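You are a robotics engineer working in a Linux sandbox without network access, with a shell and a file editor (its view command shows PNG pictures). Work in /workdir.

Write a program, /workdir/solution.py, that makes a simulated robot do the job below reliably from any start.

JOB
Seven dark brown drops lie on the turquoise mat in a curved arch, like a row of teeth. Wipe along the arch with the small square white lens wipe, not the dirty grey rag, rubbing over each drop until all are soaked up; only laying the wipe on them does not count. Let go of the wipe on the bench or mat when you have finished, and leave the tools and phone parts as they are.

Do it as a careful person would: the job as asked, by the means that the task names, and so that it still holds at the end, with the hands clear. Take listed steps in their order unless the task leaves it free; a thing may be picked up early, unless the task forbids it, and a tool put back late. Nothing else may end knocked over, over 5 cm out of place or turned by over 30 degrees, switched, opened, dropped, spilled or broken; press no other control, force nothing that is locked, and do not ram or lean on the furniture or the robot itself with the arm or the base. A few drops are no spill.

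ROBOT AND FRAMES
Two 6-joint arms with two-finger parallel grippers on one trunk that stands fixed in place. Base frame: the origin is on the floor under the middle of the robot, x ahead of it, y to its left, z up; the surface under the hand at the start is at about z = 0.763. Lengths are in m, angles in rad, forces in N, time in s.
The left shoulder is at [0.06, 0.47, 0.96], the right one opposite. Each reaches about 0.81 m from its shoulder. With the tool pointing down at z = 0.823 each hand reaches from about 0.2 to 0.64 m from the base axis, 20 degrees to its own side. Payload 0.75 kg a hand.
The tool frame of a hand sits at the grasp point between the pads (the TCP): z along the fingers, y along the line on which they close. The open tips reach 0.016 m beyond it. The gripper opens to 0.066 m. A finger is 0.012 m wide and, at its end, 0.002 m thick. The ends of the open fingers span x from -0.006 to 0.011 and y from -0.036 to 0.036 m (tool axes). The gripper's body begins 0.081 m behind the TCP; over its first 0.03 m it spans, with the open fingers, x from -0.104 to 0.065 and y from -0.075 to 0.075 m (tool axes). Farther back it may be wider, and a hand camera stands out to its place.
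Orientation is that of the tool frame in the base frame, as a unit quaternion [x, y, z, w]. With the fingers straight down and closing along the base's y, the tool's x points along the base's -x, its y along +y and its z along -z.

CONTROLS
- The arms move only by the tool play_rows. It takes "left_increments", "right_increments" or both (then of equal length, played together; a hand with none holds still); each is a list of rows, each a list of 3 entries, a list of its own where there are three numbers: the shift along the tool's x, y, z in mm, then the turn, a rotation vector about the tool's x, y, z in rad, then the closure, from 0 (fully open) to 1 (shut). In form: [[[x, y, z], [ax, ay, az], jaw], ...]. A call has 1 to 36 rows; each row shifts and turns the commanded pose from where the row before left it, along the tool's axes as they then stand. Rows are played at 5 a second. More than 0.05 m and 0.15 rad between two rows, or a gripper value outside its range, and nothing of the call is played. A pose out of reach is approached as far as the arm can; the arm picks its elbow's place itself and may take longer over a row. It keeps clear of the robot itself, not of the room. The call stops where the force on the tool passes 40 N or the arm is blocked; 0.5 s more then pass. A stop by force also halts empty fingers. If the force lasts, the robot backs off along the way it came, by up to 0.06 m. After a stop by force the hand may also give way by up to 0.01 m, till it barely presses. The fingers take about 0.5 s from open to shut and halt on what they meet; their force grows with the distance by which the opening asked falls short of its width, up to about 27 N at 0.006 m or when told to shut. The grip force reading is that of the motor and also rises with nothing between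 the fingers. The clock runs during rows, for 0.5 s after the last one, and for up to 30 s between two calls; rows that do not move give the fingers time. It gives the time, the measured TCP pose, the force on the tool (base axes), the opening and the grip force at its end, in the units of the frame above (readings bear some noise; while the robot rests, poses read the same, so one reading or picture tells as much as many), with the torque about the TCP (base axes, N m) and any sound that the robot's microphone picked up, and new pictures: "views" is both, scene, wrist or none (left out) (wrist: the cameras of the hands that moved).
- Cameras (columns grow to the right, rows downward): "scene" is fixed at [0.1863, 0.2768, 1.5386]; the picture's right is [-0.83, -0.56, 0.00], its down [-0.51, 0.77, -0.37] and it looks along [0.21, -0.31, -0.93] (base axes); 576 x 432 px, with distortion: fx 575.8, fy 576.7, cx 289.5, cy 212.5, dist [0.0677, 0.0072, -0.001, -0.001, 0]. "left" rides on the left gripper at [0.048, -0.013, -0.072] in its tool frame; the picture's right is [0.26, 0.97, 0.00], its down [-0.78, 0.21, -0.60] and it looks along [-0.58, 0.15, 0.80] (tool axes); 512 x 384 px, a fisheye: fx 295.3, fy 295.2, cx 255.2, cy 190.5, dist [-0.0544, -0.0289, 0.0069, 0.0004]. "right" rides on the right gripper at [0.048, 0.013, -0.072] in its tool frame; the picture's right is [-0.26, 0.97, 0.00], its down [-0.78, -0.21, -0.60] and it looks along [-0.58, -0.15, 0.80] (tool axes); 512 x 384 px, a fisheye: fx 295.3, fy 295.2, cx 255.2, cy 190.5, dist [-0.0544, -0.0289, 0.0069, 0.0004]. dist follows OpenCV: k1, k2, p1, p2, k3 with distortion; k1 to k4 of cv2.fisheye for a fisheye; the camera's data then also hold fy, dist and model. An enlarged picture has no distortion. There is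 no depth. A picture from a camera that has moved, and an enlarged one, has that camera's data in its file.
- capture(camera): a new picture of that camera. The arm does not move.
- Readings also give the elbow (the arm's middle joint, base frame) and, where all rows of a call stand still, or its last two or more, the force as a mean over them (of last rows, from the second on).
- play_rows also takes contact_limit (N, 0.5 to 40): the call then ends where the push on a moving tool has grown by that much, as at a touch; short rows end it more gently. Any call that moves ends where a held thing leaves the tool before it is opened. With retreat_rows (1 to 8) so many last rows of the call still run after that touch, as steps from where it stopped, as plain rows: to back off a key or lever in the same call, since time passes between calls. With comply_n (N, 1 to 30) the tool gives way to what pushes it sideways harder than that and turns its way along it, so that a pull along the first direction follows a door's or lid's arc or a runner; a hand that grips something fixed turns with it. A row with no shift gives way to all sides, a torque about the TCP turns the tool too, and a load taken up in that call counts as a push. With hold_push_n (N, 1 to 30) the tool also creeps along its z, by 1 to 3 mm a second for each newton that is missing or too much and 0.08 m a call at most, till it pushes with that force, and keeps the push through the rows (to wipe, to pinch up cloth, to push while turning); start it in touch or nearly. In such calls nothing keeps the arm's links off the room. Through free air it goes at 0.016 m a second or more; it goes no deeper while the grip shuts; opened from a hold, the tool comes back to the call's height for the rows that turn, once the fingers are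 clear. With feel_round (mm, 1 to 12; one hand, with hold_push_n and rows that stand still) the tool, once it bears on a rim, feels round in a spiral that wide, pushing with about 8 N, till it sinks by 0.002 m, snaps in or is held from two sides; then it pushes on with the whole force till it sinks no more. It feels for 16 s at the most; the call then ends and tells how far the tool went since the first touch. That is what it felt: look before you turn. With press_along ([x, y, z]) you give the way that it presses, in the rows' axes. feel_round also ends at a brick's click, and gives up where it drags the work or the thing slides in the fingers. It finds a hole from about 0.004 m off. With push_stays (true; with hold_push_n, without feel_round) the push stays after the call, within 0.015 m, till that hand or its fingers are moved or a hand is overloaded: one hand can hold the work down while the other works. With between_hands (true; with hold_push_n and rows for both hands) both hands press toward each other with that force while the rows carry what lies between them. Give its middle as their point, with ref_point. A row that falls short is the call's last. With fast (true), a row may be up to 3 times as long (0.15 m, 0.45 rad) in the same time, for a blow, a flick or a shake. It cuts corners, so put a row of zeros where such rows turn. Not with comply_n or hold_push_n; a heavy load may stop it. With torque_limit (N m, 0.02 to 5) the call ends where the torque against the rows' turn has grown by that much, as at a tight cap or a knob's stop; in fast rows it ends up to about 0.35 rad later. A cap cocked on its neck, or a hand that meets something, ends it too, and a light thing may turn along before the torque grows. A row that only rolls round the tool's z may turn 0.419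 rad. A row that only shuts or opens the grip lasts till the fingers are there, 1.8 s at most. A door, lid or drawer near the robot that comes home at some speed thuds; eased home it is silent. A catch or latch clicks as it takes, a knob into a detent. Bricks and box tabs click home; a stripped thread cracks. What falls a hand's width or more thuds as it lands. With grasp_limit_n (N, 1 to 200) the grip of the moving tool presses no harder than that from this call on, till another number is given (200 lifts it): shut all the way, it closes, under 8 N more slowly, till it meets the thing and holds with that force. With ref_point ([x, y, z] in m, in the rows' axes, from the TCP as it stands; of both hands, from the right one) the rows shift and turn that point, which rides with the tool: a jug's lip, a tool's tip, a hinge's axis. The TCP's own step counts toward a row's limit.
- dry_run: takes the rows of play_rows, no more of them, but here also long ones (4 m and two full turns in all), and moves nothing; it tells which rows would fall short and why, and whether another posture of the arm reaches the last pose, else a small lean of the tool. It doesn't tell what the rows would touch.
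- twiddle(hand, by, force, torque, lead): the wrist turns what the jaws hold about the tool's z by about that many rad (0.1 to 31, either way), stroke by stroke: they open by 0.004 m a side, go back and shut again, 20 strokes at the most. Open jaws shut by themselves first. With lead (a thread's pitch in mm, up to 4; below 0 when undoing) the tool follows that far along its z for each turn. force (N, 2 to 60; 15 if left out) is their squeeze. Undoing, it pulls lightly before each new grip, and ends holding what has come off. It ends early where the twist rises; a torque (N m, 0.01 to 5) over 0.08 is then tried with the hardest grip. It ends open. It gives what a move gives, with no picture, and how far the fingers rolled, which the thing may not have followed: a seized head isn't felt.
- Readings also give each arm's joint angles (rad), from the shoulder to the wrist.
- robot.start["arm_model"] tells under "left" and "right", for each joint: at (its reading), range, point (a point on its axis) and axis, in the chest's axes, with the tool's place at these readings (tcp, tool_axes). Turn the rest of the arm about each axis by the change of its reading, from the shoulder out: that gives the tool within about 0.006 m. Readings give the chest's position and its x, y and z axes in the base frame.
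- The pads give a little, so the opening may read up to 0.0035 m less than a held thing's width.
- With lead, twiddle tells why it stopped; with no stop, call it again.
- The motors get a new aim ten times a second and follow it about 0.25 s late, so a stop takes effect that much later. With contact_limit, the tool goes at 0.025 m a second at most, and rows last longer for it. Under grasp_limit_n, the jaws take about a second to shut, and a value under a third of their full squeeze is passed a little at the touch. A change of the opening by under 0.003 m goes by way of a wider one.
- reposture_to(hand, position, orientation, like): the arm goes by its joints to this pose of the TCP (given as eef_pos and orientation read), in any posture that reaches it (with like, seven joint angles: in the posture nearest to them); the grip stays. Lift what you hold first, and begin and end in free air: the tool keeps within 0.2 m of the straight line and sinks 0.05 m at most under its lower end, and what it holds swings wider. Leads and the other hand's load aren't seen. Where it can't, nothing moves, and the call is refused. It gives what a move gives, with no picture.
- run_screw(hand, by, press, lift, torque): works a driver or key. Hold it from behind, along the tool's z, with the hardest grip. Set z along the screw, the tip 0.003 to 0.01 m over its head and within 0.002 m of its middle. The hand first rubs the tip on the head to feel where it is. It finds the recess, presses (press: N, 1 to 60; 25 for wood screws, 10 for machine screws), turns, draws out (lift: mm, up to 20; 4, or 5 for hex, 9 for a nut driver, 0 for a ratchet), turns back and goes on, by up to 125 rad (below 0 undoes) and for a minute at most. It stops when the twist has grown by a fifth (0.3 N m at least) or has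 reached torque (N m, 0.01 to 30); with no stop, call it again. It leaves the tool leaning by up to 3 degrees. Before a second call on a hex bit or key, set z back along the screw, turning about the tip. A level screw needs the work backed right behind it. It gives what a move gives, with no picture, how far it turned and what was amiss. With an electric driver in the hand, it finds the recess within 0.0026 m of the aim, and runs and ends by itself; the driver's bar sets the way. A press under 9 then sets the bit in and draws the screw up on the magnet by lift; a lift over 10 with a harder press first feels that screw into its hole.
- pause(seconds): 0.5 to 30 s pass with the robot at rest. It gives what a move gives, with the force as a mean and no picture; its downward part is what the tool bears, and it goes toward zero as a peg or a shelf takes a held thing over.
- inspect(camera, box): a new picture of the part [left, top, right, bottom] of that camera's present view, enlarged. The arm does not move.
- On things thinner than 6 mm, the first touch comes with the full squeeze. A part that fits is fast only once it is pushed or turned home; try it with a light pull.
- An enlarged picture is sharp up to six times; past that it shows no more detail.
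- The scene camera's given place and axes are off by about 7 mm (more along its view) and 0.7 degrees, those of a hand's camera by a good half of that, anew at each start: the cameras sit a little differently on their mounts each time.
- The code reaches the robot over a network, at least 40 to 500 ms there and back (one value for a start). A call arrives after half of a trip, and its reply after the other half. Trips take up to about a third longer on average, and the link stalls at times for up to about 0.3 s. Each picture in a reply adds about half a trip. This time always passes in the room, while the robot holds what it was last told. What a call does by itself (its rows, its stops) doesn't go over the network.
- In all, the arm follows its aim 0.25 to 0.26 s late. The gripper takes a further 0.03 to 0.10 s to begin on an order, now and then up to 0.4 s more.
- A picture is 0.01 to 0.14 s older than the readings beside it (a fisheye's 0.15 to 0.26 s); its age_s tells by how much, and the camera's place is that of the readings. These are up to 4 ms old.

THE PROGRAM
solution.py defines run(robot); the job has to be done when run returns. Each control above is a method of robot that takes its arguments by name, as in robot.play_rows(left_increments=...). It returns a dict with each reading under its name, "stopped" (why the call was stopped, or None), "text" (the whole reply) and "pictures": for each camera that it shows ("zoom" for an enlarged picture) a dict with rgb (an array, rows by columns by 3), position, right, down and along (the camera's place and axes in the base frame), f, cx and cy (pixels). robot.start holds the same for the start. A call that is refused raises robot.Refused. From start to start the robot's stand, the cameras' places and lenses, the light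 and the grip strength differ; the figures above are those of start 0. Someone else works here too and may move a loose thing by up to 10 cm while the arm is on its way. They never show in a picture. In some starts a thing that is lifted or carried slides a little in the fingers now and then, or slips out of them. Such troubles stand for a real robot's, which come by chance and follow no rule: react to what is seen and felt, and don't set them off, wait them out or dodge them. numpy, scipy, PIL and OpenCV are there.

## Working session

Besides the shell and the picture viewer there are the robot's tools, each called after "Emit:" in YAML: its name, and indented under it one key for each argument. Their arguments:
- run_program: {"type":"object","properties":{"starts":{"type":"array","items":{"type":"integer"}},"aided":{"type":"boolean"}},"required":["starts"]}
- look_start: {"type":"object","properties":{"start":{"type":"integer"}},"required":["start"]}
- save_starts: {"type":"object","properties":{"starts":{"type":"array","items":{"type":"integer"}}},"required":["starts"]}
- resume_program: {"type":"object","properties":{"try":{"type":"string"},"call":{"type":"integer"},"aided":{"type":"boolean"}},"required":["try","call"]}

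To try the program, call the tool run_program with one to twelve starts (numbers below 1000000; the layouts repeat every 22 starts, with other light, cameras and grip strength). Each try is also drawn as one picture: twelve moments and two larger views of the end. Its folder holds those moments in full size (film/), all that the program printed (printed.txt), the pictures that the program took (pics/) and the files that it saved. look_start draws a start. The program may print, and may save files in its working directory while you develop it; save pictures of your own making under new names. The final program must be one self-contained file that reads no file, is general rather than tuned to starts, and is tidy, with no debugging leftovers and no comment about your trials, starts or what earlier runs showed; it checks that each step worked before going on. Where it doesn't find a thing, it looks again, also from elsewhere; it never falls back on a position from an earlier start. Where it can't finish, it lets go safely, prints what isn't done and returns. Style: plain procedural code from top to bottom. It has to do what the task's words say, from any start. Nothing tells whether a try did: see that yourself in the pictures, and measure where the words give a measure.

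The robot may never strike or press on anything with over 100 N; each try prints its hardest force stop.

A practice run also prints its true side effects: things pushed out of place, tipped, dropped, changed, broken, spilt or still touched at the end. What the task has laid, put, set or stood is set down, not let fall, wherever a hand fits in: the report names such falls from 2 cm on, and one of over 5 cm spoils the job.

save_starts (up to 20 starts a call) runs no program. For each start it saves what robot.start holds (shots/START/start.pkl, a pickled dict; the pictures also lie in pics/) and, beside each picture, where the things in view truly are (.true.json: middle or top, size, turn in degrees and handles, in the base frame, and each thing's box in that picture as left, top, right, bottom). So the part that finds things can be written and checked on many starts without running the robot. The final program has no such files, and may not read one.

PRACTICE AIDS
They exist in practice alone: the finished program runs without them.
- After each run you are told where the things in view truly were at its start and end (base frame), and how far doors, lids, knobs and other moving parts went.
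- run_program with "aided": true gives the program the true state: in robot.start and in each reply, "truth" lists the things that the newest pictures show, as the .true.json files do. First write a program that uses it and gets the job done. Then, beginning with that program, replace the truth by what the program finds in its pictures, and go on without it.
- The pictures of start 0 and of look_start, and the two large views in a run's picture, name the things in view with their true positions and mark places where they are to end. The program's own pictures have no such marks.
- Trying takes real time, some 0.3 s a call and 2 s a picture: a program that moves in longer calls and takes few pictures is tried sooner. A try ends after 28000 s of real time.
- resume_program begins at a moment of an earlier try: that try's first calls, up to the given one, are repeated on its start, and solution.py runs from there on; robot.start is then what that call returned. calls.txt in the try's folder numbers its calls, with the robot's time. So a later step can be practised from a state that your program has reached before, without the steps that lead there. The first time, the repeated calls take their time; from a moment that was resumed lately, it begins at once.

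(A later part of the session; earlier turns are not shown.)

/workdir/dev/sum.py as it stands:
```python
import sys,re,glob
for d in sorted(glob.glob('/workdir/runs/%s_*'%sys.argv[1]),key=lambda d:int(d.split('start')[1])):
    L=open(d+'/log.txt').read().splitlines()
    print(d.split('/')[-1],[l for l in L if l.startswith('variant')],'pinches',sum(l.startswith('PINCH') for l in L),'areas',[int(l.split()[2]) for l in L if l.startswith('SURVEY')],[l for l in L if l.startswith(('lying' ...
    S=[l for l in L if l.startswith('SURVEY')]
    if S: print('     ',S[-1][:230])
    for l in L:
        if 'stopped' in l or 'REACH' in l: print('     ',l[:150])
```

```bash
cd /workdir; python dev/sum.py 040; python dev/ov.py 040_start2:2: 040_start10:2: >/dev/null; cp /tmp/o.png /tmp/o2.png;  python dev/ov.py 040_start3:2: 040_start13:2: >/dev/null
```

```text
040_start2 ['variant 0'] pinches 1 areas [884, 519, 481, 314, 169] ['lying [0.4046, 0.2774] [0.3706, 0.224]', 'lying [0.3597, 0.2505] [0.3706, 0.224]']
      SURVEY area 169 [(32, 0.454, 0.089), (32, 0.418, 0.194), (31, 0.351, 0.17), (28, 0.468, 0.06), (24, 0.415, 0.207), (13, 0.368, 0.214), (9, 0.331, 0.094)]
          36  t 112.4 [0.3373, 0.148, 0.7835] [76.0, -91.0, -9.0] [-0.21, -0.22, -0.76] F [-0.7, 2.7, 2.5] open 0.0018 stopped in row 15 (left hand): the fo
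040_start3 ['variant 2'] pinches 1 areas [835, 452, 347, 347, 289] ['lying [0.4159, 0.1476] [0.3708, 0.1768]', 'lying [0.3779, 0.1469] [0.3708, 0.1768]']
      SURVEY area 289 [(136, 0.367, 0.11), (61, 0.423, 0.007), (35, 0.439, 0.085), (19, 0.423, 0.105), (18, 0.444, 0.056), (16, 0.366, 0.178), (5, 0.395, 0.15)]
040_start10 ['variant 1'] pinches 3 areas [867, 214, 133, 30, 43] ['lying [0.344, 0.2294] [0.332, 0.2306]']
      SURVEY area 43 [(28, 0.4, 0.139), (11, 0.414, 0.044), (4, 0.334, 0.229)]
          5  t 286.0 [0.3211, 0.2443, 0.7814] [4.0, -7.0, -7.0] [-0.19, -0.23, -0.7] F [0.1, -1.6, 5.5] open 0.0019 stopped in row 5 (left hand): the force 
          5  t 294.2 [0.3228, 0.2326, 0.7819] [5.0, -1.0, -8.0] [0.0, -0.3, 0.0] F [-0.6, -2.9, 4.5] open 0.0016 stopped in row 5 (left hand): the force on 
040_start13 ['variant 3'] pinches 1 areas [411, 222, 145, 128, 60] ['lying [0.339, 0.2188] [0.326, 0.2299]']
      SURVEY area 60 [(29, 0.367, 0.188), (11, 0.341, 0.265), (9, 0.323, 0.217), (7, 0.35, 0.118), (3, 0.397, 0.184)]
          5  t 186.4 [0.3272, 0.2701, 0.7815] [4.0, -1.0, -7.0] [-0.05, -0.3, -0.18] F [-3.3, 1.7, 1.7] open 0.0016 stopped in row 5 (left hand): the force 
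```

View /tmp/o2.png

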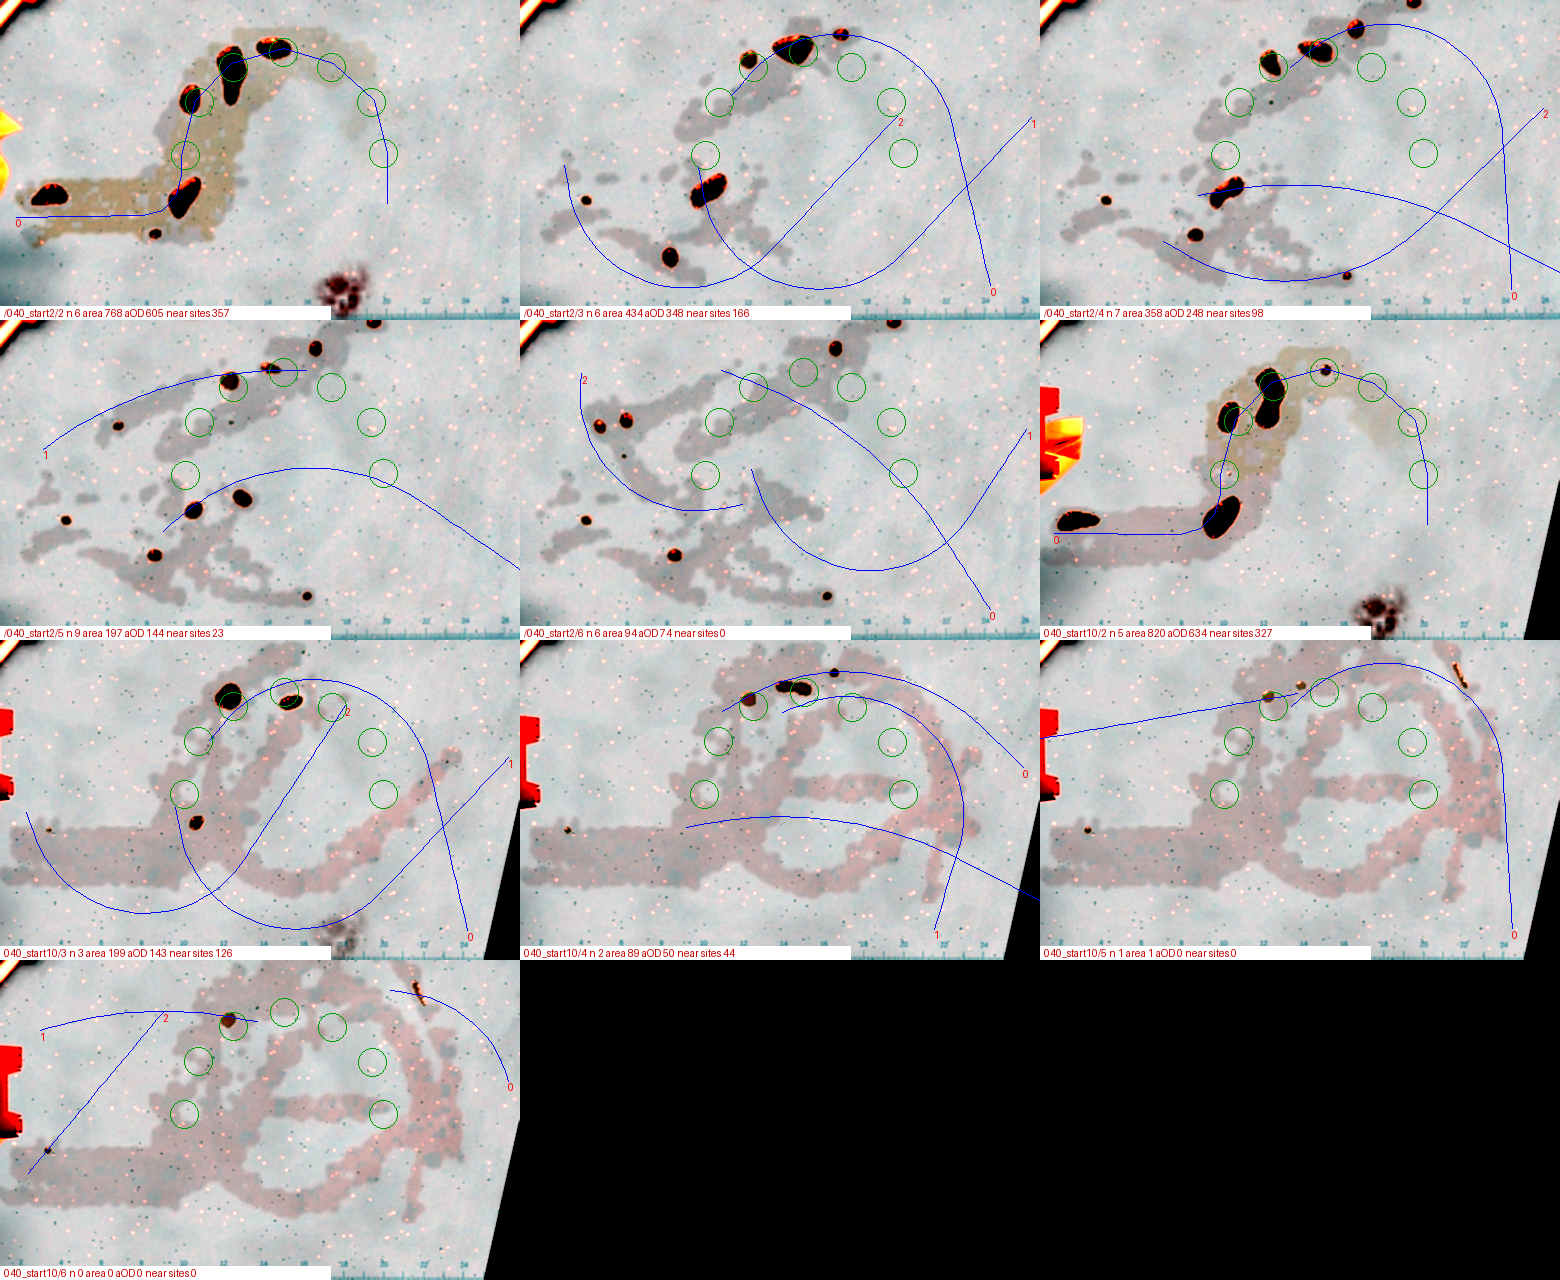

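View /tmp/o.png

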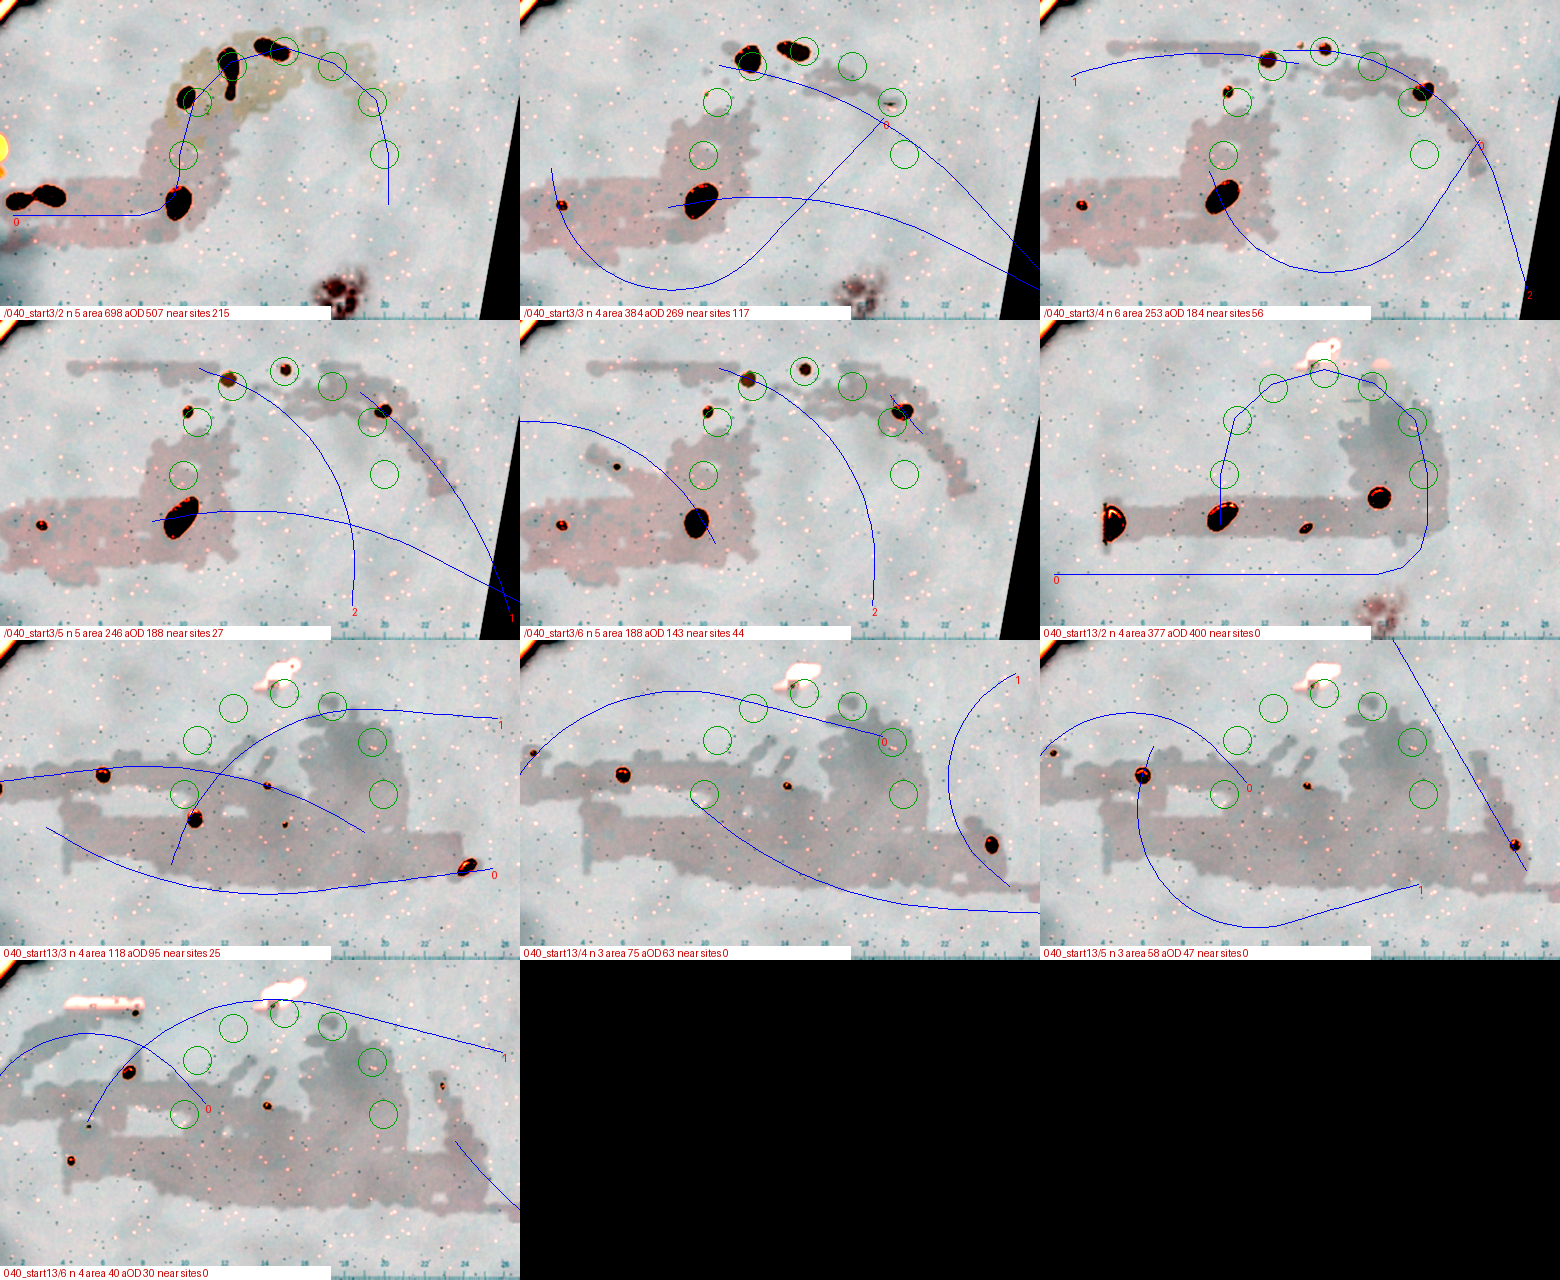

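```bash
cd /workdir; wc -l dev/main.py; cat dev/main.py
```

```text
577 dev/main.py
"""Wipe the arch of drops off the repair mat with the white lens wipe (left hand)."""
import cv2
import numpy as np
from scipy.ndimage import gaussian_filter1d
from scipy.spatial.transform import Rotation

MAT_Z = 0.763
TOUCH_Z = MAT_Z + 0.016                 # TCP height with the fingertips on the mat
LOW_Z = TOUCH_Z + 0.035                 # TCP height from which the hand comes down on the mat
HOP_Z = TOUCH_Z + 0.055                 # TCP height at which the wipe hangs clear of the mat
LOOK_Z = TOUCH_Z + 0.09                 # TCP height from which the hand camera sees the whole wipe
DOWN = np.diag([-1.0, 1.0, -1.0])       # fingers down, closing along the base's y
SHOULDER = np.array([0.06, 0.47])
REACH = 0.6                             # of the fingertips on the mat, from the shoulder
YAW_MIDDLE, YAW_RANGE = -0.8, 2.7       # how far the wrist can turn the hand about the vertical
RIGHT_PARK = [0.19, -0.18, 1.05]
LEFT_PARKS = [[0.36, 0.42, 1.0], [0.22, 0.3, 1.05], [0.42, 0.5, 1.05]]
SLACK = 0.0075                          # how far joint friction makes the tool trail its command
SAG = 0.005                             # how far it keeps the tool over its command going out, and under it coming in
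SLOPE = 0.03                            # how far the hand goes on while it lands
SOAK_SPEED = 0.012                      # slow enough for the wipe to soak up a drop rather than push it along
LANE_SPEED = 0.025
RUB_SPEED = 0.025                       # any faster, and the wipe skims over a droplet
SIDEWAYS, IN_LINE = np.pi / 2, 0.0      # yaw minus heading: the wipe's long side to the right, or trailing
TILT = 0.3                              # the hand leans back over the trailing wipe to keep it on the mat
TAIL = 0.025                            # how far the wipe trails behind the fingertips
DROPS = 7
ROUNDS = 4
RIGHT_TO_LEFT = True  # DEV

CELL = 0.0005                           # maps of the bench: columns run along x, rows along y
ORIGIN = np.array([0.15, -0.2])
GRID = ORIGIN + CELL * np.dstack(np.meshgrid(np.arange(1000), np.arange(1400)))
def log(*a):  # DEV
    with open('log.txt', 'a') as f: print(*[np.round(x, 4).tolist() if isinstance(x, np.ndarray) else x for x in a], file=f)  # DEV


# ---------------------------------------------------------------- seeing

def cells(points):
    """Column and row in the maps of base-frame points."""
    return np.clip(np.rint((np.asarray(points) - ORIGIN) / CELL), 0, [999, 1399]).astype(np.int32)


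def value_at(field, points):
    index = cells(points)
    return field[index[..., 1], index[..., 0]]


def disc(width):
    size = int(width / CELL) | 1
    return cv2.getStructuringElement(cv2.MORPH_ELLIPSE, (size, size))


def band(path, width):
    """Map of the ground along a path."""
    return cv2.polylines(np.zeros(GRID.shape[:2], np.uint8), [cells(path)], False, 1, int(width / CELL))


def project(picture, points):
    """Pixels at which points on the mat appear in a picture."""
    rays = np.concatenate([points, np.full_like(points[..., :1], MAT_Z)], -1) - picture["position"]
    x, y, z = (rays @ np.asarray(picture[axis]) for axis in ("right", "down", "along"))
    radius = np.maximum(np.hypot(x, y), 1e-9)
    angle = np.minimum(np.arctan2(radius, z), 1.2)
    k = picture.get("dist")
    if picture.get("model") == "fisheye":
        bent = angle * np.polyval([*k[::-1], 1], angle ** 2)
    elif k is not None:
        bent = np.tan(angle) * np.polyval([k[4], k[1], k[0], 1], np.tan(angle) ** 2)
    else:
        bent = np.tan(angle)
    return np.stack([picture["cx"] + picture["f"] * bent * x / radius,
                     picture["cy"] + picture.get("fy", picture["f"]) * bent * y / radius], -1)


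def top_view(picture, shift=0.0):
    """Maps of a picture: its shade, and where it shows mat, liquid, traces of it, and things of other colours."""
    pixels = project(picture, GRID - shift).astype(np.float32)
    colours = cv2.remap(picture["rgb"].astype(np.float32), pixels[..., 0], pixels[..., 1], cv2.INTER_LINEAR)
    colours = cv2.GaussianBlur(colours, (0, 0), 1.0)
    red, green, blue = colours.transpose(2, 0, 1)
    turquoise = (np.minimum(green, blue) > 1.5 * red) & (green > 0.74 * blue) & (blue > 0.9 * green) & (green > 45)
    mat_colour = np.median(colours[turquoise], axis=0) if turquoise.any() else np.inf
    r, g, b = (colours / mat_colour).transpose(2, 0, 1)
    liquid = (g > 1.13 * b) & (g < 0.8) & (r * b < 1.3 * g * g)
    pale = (red > 0.78 * blue) & (blue > 0.5 * red) & (r > 1.4)
    return {"shade": g, "mat": (g > 0.3) & (g > 0.78 * b) & (g < 1.13 * b) & (r < 1.5 * g),
            "liquid": liquid, "traces": liquid | (g > np.maximum(1.075, 0.835 + 0.3 * g) * b) & (green > 1.05 * red),
            "pale": pale, "white": pale & (g > 0.95), "tan": pale & (red > 1.06 * blue) & (green > 0.75 * red),
            "dark": (g < 0.85) & (r > 1.6 * g) & ~liquid}


def blobs(mask, operation, width):
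    """Middle, area and convex outline of each patch of a cleaned mask, the largest first."""
    mask = cv2.morphologyEx(mask.astype(np.uint8), operation, disc(width))
    found = []
    for outline in cv2.findContours(mask, cv2.RETR_EXTERNAL, cv2.CHAIN_APPROX_SIMPLE)[0]:
        hull = cv2.convexHull(outline)
        moments = cv2.moments(hull)
        if moments["m00"] > 0:
            middle = ORIGIN + CELL * np.array([moments["m10"], moments["m01"]]) / moments["m00"]
            found.append((middle, moments["m00"] * CELL ** 2, hull))
    return sorted(found, key=lambda blob: -blob[1])


def mat_around(view, middle, radius):
    """Share of a circle that lies on bare mat."""
    angles = np.arange(0, 6.2, 0.2)
    return value_at(view["mat"], middle + radius * np.column_stack([np.cos(angles), np.sin(angles)])).mean()


def find_drops(view):
    """The longest chain of drops with mat around them, in order from its left end to its right."""
    drops = np.array([middle for middle, area, _ in blobs(view["liquid"], cv2.MORPH_CLOSE, 0.003)
                      if 4e-5 < area < 3e-4 and mat_around(view, middle, 0.012) > 0.7])
    if len(drops) < 3:
        return np.zeros((0, 2))
    linked = np.linalg.matrix_power(np.linalg.norm(drops[:, None] - drops, axis=2) < 0.055, len(drops))
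    drops = drops[linked[np.argmax(linked.sum(axis=1))]]
    angles = np.arctan2(*(drops - drops.mean(axis=0)).T)
    order = np.argsort(angles)
    gaps = np.diff(angles[order], append=angles[order[0]] + 2 * np.pi)
    drops = np.roll(drops[order], -1 - np.argmax(gaps), axis=0)
    return drops if drops[0, 1] > drops[-1, 1] else drops[::-1]


def find_wipe(view, bench):
    """Middle of the wipe, or None; notes the yaw at which to pinch it.

    Dry, it is a white square, or a large pale thing on ground that was clear. Wet, it is a small tan wad.
    """
    for middle, area, hull in blobs(view["pale"], cv2.MORPH_OPEN, 0.009):
        if not 1.5e-3 < area < 9e-3 or np.linalg.norm(middle - bench["arch"].mean(axis=0)) > 0.24:
            continue
        sides = CELL * np.array(cv2.minAreaRect(hull)[1])
        square = area > max(3.5e-3, 0.8 * sides.prod()) and sides.max() < 1.5 * sides.min()
        if square and value_at(view["white"], middle) or value_at(bench["clear"], middle):
            bench["clear"] |= cv2.dilate(cv2.fillConvexPoly(np.zeros_like(bench["clear"]), hull, 1), disc(0.01))
            bench["pinch yaw"] = 0.0
            return middle
    for middle, area, hull in blobs(view["tan"], cv2.MORPH_CLOSE, 0.006):
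        if area > 3e-5 and value_at(cv2.erode(bench["clear"], disc(0.024)), middle):
            long_side = max(np.diff(cv2.boxPoints(cv2.minAreaRect(hull)), axis=0), key=np.linalg.norm)
            bench["pinch yaw"] = (np.arctan2(long_side[1], long_side[0]) + np.pi / 2) % np.pi - np.pi / 2
            return middle
    return None


def scene_view(robot, shift=0.0, around=None):
    """Top view from the scene camera, enlarged round a place if one is given."""
    picture = robot.start["pictures"]["scene"]
    if around is None:
        return top_view(robot.capture(camera="scene")["pictures"]["scene"], shift)
    corners = project(picture, around - shift + 0.115 * np.array([[-1, -1], [-1, 1], [1, -1], [1, 1]]))
    corners = np.clip(corners, 0, np.array(picture["rgb"].shape[1::-1]) - 1).astype(int)
    log("ZOOM")  # DEV
    box = corners.min(axis=0).tolist() + corners.max(axis=0).tolist()
    return top_view(robot.inspect(camera="scene", box=box)["pictures"]["zoom"], shift)


def hand_view(arm):
    arm["now"] = arm["robot"].pause(seconds=0.5)
    return top_view(arm["robot"].capture(camera="left")["pictures"]["left"])


# ---------------------------------------------------------------- moving
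# A pose is [x, y, z, roll, pitch, yaw] of the TCP; with all angles zero the hand stands as DOWN.

def axes_of(pose):
    return Rotation.from_euler("XYZ", pose[3:]).as_matrix() @ DOWN


def tcp(arm):
    return np.array(arm["now"][arm["hand"] + "_eef_pos"])


def aim_at_reading(arm):
    turn = Rotation.from_quat(arm["now"][arm["hand"] + "_orientation"]) * Rotation.from_matrix(DOWN)
    roll, pitch, yaw = turn.as_euler("XYZ")
    arm["aim"] = np.array([*tcp(arm), roll, pitch, np.unwrap([arm["aim"][5], yaw])[1]])


def new_arm(robot, hand):
    arm = {"robot": robot, "hand": hand, "now": robot.start, "jaw": 0.0, "aim": np.zeros(6)}
    aim_at_reading(arm)
    return arm


def play(arm, poses, push=None):
    """Lead the hand through poses, one a row, bearing down if a push is given; False if it did not get through."""
    down = (-axes_of(arm["aim"])[2]).tolist()
    options = {"hold_push_n": push, "press_along": down} if push else {}
    rows = []
    for pose in np.array(poses):
        if push:
            pose[2] = arm["aim"][2]
        axes = axes_of(arm["aim"])
        turn = Rotation.from_matrix(axes.T @ axes_of(pose)).as_rotvec()
        rows.append([(1000 * (pose - arm["aim"])[:3] @ axes).tolist(), turn.tolist(), arm["jaw"]])
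        arm["aim"] = pose
    arm["now"] = arm["robot"].play_rows(**{arm["hand"] + "_increments": rows}, views="none", **options)
    n = arm["now"]; h = arm["hand"]  # DEV
    log("   ", len(rows), push or "", "t", n["time"], tcp(arm), ((arm["aim"][:3] - tcp(arm)) * 1000).round(), arm["aim"][3:].round(2), "F", n[h + "_force"], "open", n[h + "_opening"], (n["stopped"] or "")[:60], "REACH" if "out of reach" in n["text"] else "", [k for k in n if len(k) > 28 and "allow" not in k] or "")  # DEV
    if arm["now"]["stopped"] or "out of reach" in arm["now"]["text"]:
        aim_at_reading(arm)
        return False
    if push:
        arm["aim"][2] = tcp(arm)[2] - 0.01
    return True


def evenly(points, lengths):
    """Points along a line of points, at most one apart when its pieces have these lengths."""
    along = np.concatenate([[0], np.cumsum(lengths)])
    marks = np.linspace(0, along[-1], int(along[-1]) + 2)
    return np.column_stack([np.interp(marks, along, axis) for axis in np.transpose(points)])


def follow(arm, poses, step, push=None):
    """Go through poses in rows of a length (one for all, or one for each), shorter where the hand turns."""
    poses = np.vstack([arm["aim"], poses])
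    change = np.diff(poses, axis=0)
    shifts = np.linalg.norm(change[:, :2] if push else change[:, :3], axis=1)
    rows = evenly(poses, np.maximum(shifts / step, np.linalg.norm(change[:, 3:], axis=1) / 0.135))[1:]
    return all(play(arm, part, push) for part in np.split(rows, range(len(rows) % 36 or 36, len(rows), 36)))


def move(arm, place, angles=(0, 0, 0), speed=0.13):
    """Go straight to a pose, and correct until the reading is near it."""
    target = np.array([*place, *angles], dtype=float)
    for _ in range(3):
        if follow(arm, target, speed / 5):
            if np.linalg.norm(place - tcp(arm)) < 0.022:
                return True
            target[:3] += np.clip(place - tcp(arm), -0.015, 0.015)
    return False


def rise(arm, height):
    return arm["aim"][2] >= height or move(arm, [*arm["aim"][:2], height], arm["aim"][3:], 0.075)


def touch_down(arm, place, angles):
    """Lower the fingertips onto the mat at a place, until they bear on it."""
    if not (move(arm, [*place, LOW_Z], angles) and move(arm, [*place, TOUCH_Z + 0.002], angles, 0.06)):
        return False
    for _ in range(4):
        before = tcp(arm)[2]
        play(arm, [arm["aim"]] * 3, push=4)
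        if tcp(arm)[2] < TOUCH_Z + 0.008 and before - tcp(arm)[2] < 0.002:
            return True
    return False


def unit(vectors):
    return vectors / np.linalg.norm(vectors, axis=-1, keepdims=True)


def left_of(ways):
    return ways[..., ::-1] * [-1, 1]


def yaw_along(ways, lead):
    """Yaws at which the hand keeps its bearing to these ways, in the turn that the wrist reaches best."""
    yaws = np.unwrap(np.arctan2(ways[:, 1], ways[:, 0])) + lead
    return yaws - 2 * np.pi * np.round(((yaws.min() + yaws.max()) / 2 - YAW_MIDDLE) / (2 * np.pi))


def lean_along(points, ways, tilt):
    """How far the fingers point ahead by a tilt, and outward where the arm would else be stretched."""
    outward = unit(points - SHOULDER)
    needed = np.minimum(4 * (np.linalg.norm(points - SHOULDER, axis=1) - 0.53), 0.3)
    return tilt * ways + outward * np.maximum(needed - tilt * (ways * outward).sum(axis=1), 0)[:, None]


def glide(arm, path, speeds, lead, push=None):
    """Land on a slope and rub along a path, at a speed for each of its points, bearing down if a push is given.

    The hand turns with the path, so that the wipe always trails behind it and is not rolled into a ball.
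    It aims ahead by the slack of the joints.
    """
    log("GLIDE", np.array(path))  # DEV
    marks = np.column_stack([path, np.broadcast_to(speeds, len(path))])
    marks = evenly(marks, np.linalg.norm(np.diff(path, axis=0), axis=1) / 0.002)
    points = marks[:, :2]
    ways = unit(gaussian_filter1d(np.gradient(points, axis=0), 5, axis=0, mode="nearest"))
    outward = unit(points - SHOULDER)
    lean = lean_along(points, ways, TILT if lead == IN_LINE else 0.0)
    out, left = (np.clip(3 * (ways * axis).sum(axis=1, keepdims=True), -1, 1) for axis in (outward, left_of(outward)))
    aims = points - (TOUCH_Z - MAT_Z) * lean + SLACK * (out * outward + left * left_of(outward))
    yaws = np.clip(yaw_along(ways, lead), YAW_MIDDLE - YAW_RANGE, YAW_MIDDLE + YAW_RANGE)
    poses = np.column_stack([aims, TOUCH_Z - SAG * out, lean[:, 1], -lean[:, 0], yaws])
    poses[0, 2] = TOUCH_Z - SAG

    if not (rise(arm, HOP_Z) and move(arm, [*aims[0] - SLOPE * ways[0], HOP_Z], poses[0, 3:])
            and follow(arm, poses[0], 0.015)):
        return False
    side = left_of(ways[0])
    poses[:, :2] += side * np.clip((aims[0] - SLACK * ways[0] - tcp(arm)[:2]) @ side, -0.01, 0.01)
    return follow(arm, poses[1:], marks[1:, 2] / 5, push) and np.linalg.norm(tcp(arm)[:2] - points[-1]) < 0.025


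def holding(arm):
    return arm["jaw"] == 1.0 and 0.0003 < arm["now"]["left_opening"] < 0.015


def let_go(arm, place):
    """Open the fingers just over the mat, where nothing can fall from them."""
    move(arm, [*place, TOUCH_Z + 0.01], speed=0.06)
    for arm["jaw"] in (0.8, 0.5):
        play(arm, [arm["aim"]] * 3)


# ---------------------------------------------------------------- the steps of the job

def study_bench(arm):
    """Find the arch, the wipe and the clear ground, in the frame in which the arm reads its own place."""
    robot = arm["robot"]
    arch = np.zeros((0, 2))
    for park in LEFT_PARKS:
        move(arm, park)
        picture = robot.capture(camera="scene")["pictures"]["scene"]
        rough = find_drops(top_view(picture))
        if len(rough):
            arch = max(arch, rough, find_drops(scene_view(robot, around=rough.mean(axis=0))), key=len)
        if len(arch) >= DROPS:
            break
    log("arch", arch)  # DEV
    if len(arch) < 4:
        return None

    # The hand camera, low over the drops, tells by how much the scene camera is off.
    for back, height in ((0.005, LOW_Z), (0.03, LOW_Z + 0.02), (-0.02, LOW_Z + 0.04)):
        above = arch.mean(axis=0) - [back, 0]
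        move(arm, [*above, LOOK_Z + 0.04])
        move(arm, [*above, height], speed=0.1)
        seen = find_drops(hand_view(arm))
        pairs = (seen[:, None] - arch).reshape(-1, 2)
        agree = np.linalg.norm(pairs[:, None] - pairs, axis=2) < 0.007
        if len(pairs) and agree.sum(axis=1).max() >= 4:
            break
    else:
        return None
    shift = np.median(pairs[agree[np.argmax(agree.sum(axis=1))]], axis=0)
    log("seen", seen, "shift", shift, "from", agree.sum(axis=1).max())  # DEV
    return map_bench(top_view(picture, shift), arch + shift, shift)


def map_bench(view, arch, shift):
    clear = cv2.morphologyEx(view["mat"].astype(np.uint8), cv2.MORPH_CLOSE, disc(0.003)) | band(arch, 0.03)
    bench = {"arch": arch, "shift": shift, "clear": clear, "rubbed": band(arch, 0.06),
             "home": arch[0] + [-0.02, 0.07], "strokes": []}
    bench["wipe"] = find_wipe(view, bench)
    patches = cv2.connectedComponents(cv2.morphologyEx(clear, cv2.MORPH_OPEN, disc(0.025)))[1]
    bench["clear"] = np.uint8(patches == value_at(patches, arch[len(arch) // 2]))
    return bench


def hover_over_wipe(arm, bench):
    """Bring the hand over the wipe and see that it is there; look for it afresh where it is not."""
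    for park in [None] + LEFT_PARKS:
        if park is not None:
            rise(arm, LOOK_Z + 0.06)
            move(arm, park)
            bench["wipe"] = find_wipe(scene_view(arm["robot"], bench["shift"]), bench)
        for _ in range(3):
            if bench["wipe"] is None:
                break
            move(arm, [*bench["wipe"] + [0.005, 0], LOOK_Z])
            seen = find_wipe(hand_view(arm), bench)
            log("wipe", bench["wipe"], "hand camera", seen)  # DEV
            if seen is not None and np.linalg.norm(seen - bench["wipe"]) < 0.016:
                return True
            bench["wipe"] = seen
    return False


def pick_up_wipe(arm, bench):
    """Pinch up a fold of the wipe. Both fingertips must bear on it, so each new try leans the hand anew."""
    for lean in (0, -0.05, 0.05, -0.09, 0.09, -0.025, 0.025, 0):
        if arm["jaw"] == 1.0:
            move(arm, [*bench["wipe"], HOP_Z])
            let_go(arm, bench["wipe"])
        arm["jaw"] = 0.0
        rise(arm, LOOK_Z)
        if not hover_over_wipe(arm, bench):
            return False
        arm["jaw"], yaw = 0.3, bench["pinch yaw"]
        if touch_down(arm, bench["wipe"] + [0.004, -0.004], (lean * np.cos(yaw), lean * np.sin(yaw), yaw)):
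            arm["jaw"] = 1.0
            play(arm, [arm["aim"]] * 3)
            rise(arm, HOP_Z)
            log("PINCH", lean, holding(arm), arm["now"]["left_opening"], arm["now"]["left_grasp_force"])  # DEV
            if holding(arm):
                return True
    return False


def rub(arm, bench, path, speeds, lead, push=None):
    """Rub along a path with the wipe; if the wipe is lost on the way, take it up again and repeat."""
    bench["rubbed"] |= band(path, 0.08)
    for _ in range(4):
        if not (holding(arm) or pick_up_wipe(arm, bench)):
            return False
        done = glide(arm, path, speeds, lead, push)
        bench["wipe"] = tcp(arm)[:2]
        rise(arm, HOP_Z)
        if holding(arm):
            return done
    return False


def rub_arch(arm, bench):
    """Rub slowly over the drops from the left end of the arch to its right, and back along a lane before it."""
    arch = bench["arch"]
    across = unit(arch[0] - arch[-1])
    inward = left_of(across)
    line = arch + 0.002 * unit(arch - (arch[0] + arch[-1]) / 2)
    turn = np.radians([0, 30, 60, 90])[:, None]
    if RIGHT_TO_LEFT:
        bend = line[0] + 0.01 * inward + 0.02 * (np.sin(turn) * inward + (1 - np.cos(turn)) * across)
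        path = np.array([line[-1] + 0.025 * inward, *line[::-1], *bend, arch[0] + 0.03 * inward + 0.085 * across])
        speeds = np.where(np.arange(len(path)) <= len(arch), SOAK_SPEED, LANE_SPEED)
        return rub(arm, bench, path, speeds, -SIDEWAYS, push=2)
    bend = line[-1] + 0.025 * ((1 + np.sin(turn)) * inward + (1 - np.cos(turn)) * across)
    path = np.array([line[0] + 0.025 * inward, *line, *bend, arch[0] + 0.05 * inward + 0.085 * across])
    return rub(arm, bench, path, np.where(np.arange(len(path)) <= len(arch), SOAK_SPEED, LANE_SPEED), SIDEWAYS, push=2)


def survey(arm, bench):
    """Hold the wipe aside and look at the mat; None if the arm hides it from every place."""
    rise(arm, HOP_Z)
    aside = [*bench["home"] + [0.01, 0.05], LOOK_Z - 0.015]
    for place, roll in [(aside, -0.7)] + [(park, 0) for park in LEFT_PARKS]:
        move(arm, place, (roll, 0, 0))
        view = scene_view(arm["robot"], bench["shift"], bench["arch"].mean(axis=0) + [-0.03, 0.025])
        hidden = view["dark"] & band(bench["arch"], 0.05)
        log("hidden", hidden.sum() * CELL ** 2 * 1e6, "t", arm["now"]["time"])  # DEV
        if hidden.sum() * CELL ** 2 < 2e-4:
            return view
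    return None


def find_puddles(bench, view):
    """Middle and area of the liquid that is left where the wipe has been, the largest puddle first."""
    hand = cv2.morphologyEx(np.uint8(view["dark"] | view["tan"]), cv2.MORPH_OPEN, disc(0.003))
    ground = bench["rubbed"] & cv2.erode(bench["clear"] & ~hand, disc(0.012))
    found = [(middle, area) for middle, area, _ in blobs(view["traces"] & ground, cv2.MORPH_CLOSE, 0.002)
             if area > 2e-6]
    log("SURVEY area", round(sum(a for _, a in found) * 1e6), [(round(a * 1e6), *m.round(3).tolist()) for m, a in found])  # DEV
    return found


def dry_ground(bench, view):
    """Map of the mat that has kept its shade; where it is damp it is a few percent darker, or it shines."""
    before, now = (cv2.GaussianBlur(v["shade"], (0, 0), 3) + 0.01 for v in (bench["before"], view))
    change = now / before
    change /= np.percentile(change[view["mat"] & bench["before"]["mat"]], 65)
    return np.uint8(np.abs(change - 1) < 0.03)


def stroke_through(bench, dry, puddle, area, yaw):
    """The stroke through a puddle that best rubs it out on dry mat and keeps clear of other things, or None.

    A full wipe pushes liquid along: it gathers more on damp mat, and loses it on dry mat.
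    A puddle that has outlasted a stroke is met from another side.
    """
    room = CELL * cv2.distanceTransform(bench["clear"], cv2.DIST_L2, 5)
    dryness = cv2.blur(np.float32(dry), (30, 30))
    near_arch = band(bench["arch"], 0.03)
    tried = np.array([heading for place, heading in bench["strokes"] if np.linalg.norm(place - puddle) < 0.008])
    along = np.arange(-0.015 - SLOPE - TAIL, 0.22, 0.005)
    start, middle, tail = np.searchsorted(along, [-0.016, -0.001, TAIL - 0.001])
    margin = np.interp(along, [-0.07, -0.05, 0, 0.03], [0.005, 0.018, min(0.028, value_at(room, puddle) - 0.003), 0.028])
    best = None
    for heading in np.radians(np.arange(0, 360, 10)):
        for curve in (0, 5, -5, 10, -10, 17, -17):
            angles = heading + curve * np.clip(along, 0, 0.13)
            ways = np.column_stack([np.cos(angles), np.sin(angles)])
            path = 0.005 * np.cumsum(ways, axis=0)
            path += puddle - path[middle]
            yaws = angles + yaw_along(ways[:1], IN_LINE) - heading
            free = ((value_at(room, path) > margin)
                    & ((np.linalg.norm(path - SHOULDER, axis=1) < REACH) | (along < -0.015 - SLOPE))
                    & (np.abs(yaws - YAW_MIDDLE) < YAW_RANGE + 0.3))
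            end = np.argmin(np.append(free, False))
            if end <= tail:
                continue
            swath = path[start:end - (tail - middle) // 2]
            change = 1.5 - 4.5 * value_at(dryness, swath)
            change[:middle - start] = np.maximum(change[:middle - start], 0)
            load = np.maximum(1e6 * area + 25 + np.cumsum(change), 0)
            used = np.argmin(load)
            tilt = (lean_along(path, ways, TILT) * ways)[start:start + used + 4].sum(axis=1)
            cost = (load[used] + 0.1 * used + 150 * max(0.7 * TILT - tilt.min(), 0) + 0.5 * value_at(near_arch, swath[:used]).sum()
                    + 0.3 * abs(curve) + abs(yaws[0] - yaw) + 30 * np.maximum(np.cos(tried - heading), 0).sum())
            if best is None or cost < best[0]:
                best = cost, heading, path[start:min(end, start + used + tail - middle + 1)]
    if best is None:
        return None
    log("STROKE", puddle, round(area * 1e6), "heading", round(np.degrees(best[1])), "to", best[2][-1], "cost", round(best[0], 1))  # DEV
    bench["strokes"].append((puddle, best[1]))
    return best[2]


def rub_leftovers(arm, bench):
    """Rub over whatever liquid is still to be seen; gives the puddles left at the end, or None if unseen."""
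    for rounds_left in range(ROUNDS, -1, -1):
        view = survey(arm, bench)
        puddles = view and find_puddles(bench, view)
        if not puddles or not rounds_left:
            return puddles
        dry = dry_ground(bench, view)
        passed = np.zeros_like(dry)
        for middle, area in puddles[:3]:
            path = None if value_at(passed, middle) else stroke_through(bench, dry & ~passed, middle, area, arm["aim"][5])
            if path is None:
                continue
            if not rub(arm, bench, path, RUB_SPEED, IN_LINE) and not holding(arm):
                return puddles
            passed |= band(path, 0.016)


def put_down_wipe(arm, bench):
    """Lay the wipe on the mat and let go; then see, from a little way off, that it has stayed there."""
    home = bench["home"]
    for _ in range(4):
        glide(arm, [home - [0.01, 0], home + [0.015, 0]], LANE_SPEED, IN_LINE)
        let_go(arm, home + [0.02, 0])
        move(arm, [*home + [0.03, 0], TOUCH_Z + 0.018], speed=0.03)
        arm["jaw"] = 0.0
        move(arm, [*home + [0.038, 0], HOP_Z], speed=0.075)
        lying = find_wipe(hand_view(arm), bench)
        log("lying", lying, home)  # DEV
        if lying is not None and np.linalg.norm(lying - home + [0.005, 0]) < 0.035:
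            return True
    return False


def wipe_drops(arm, bench):
    """Take up the wipe and rub until the mat is clean; tells what is not done, if anything."""
    if not pick_up_wipe(arm, bench):
        return "the lens wipe could not be found and picked up, so no drop is wiped"
    bench["before"] = survey(arm, bench)
    if bench["before"] is None:
        return "the mat could not be seen, so no drop is wiped"
    if not (rub_arch(arm, bench) or holding(arm) and rub_arch(arm, bench)):
        return "the wipe could not be led along the whole arch"
    puddles = rub_leftovers(arm, bench)
    if puddles is None:
        return "the mat could not be seen after wiping, so liquid may be left"
    if puddles:
        return f"{len(puddles)} droplet(s), {1e6 * sum(area for _, area in puddles):.0f} mm2 in all, are left on the mat"
    return None


def run(robot):
    arm = new_arm(robot, "left")
    bench = None
    try:
        move(new_arm(robot, "right"), RIGHT_PARK)
        bench = study_bench(arm)
        undone = wipe_drops(arm, bench) if bench else "the arch of drops was not found, so nothing is wiped"
    except robot.Refused as refusal:
        aim_at_reading(arm)
        undone = f"the wiping broke off at a refused call ({refusal})"
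    print(f"Not done: {undone}." if undone else "The arch is wiped, and no drop is to be seen on the mat.")

    try:
        if arm["jaw"] == 1.0 and not put_down_wipe(arm, bench):
            print("Not done: the wipe was let go, but is not seen lying on the mat.")
        rise(arm, LOOK_Z + 0.06)
        move(arm, LEFT_PARKS[0])
        robot.capture(camera="scene")  # DEV
    except robot.Refused as refusal:
        print(f"Not done: letting go and clearing the hand broke off at a refused call ({refusal}).")
```

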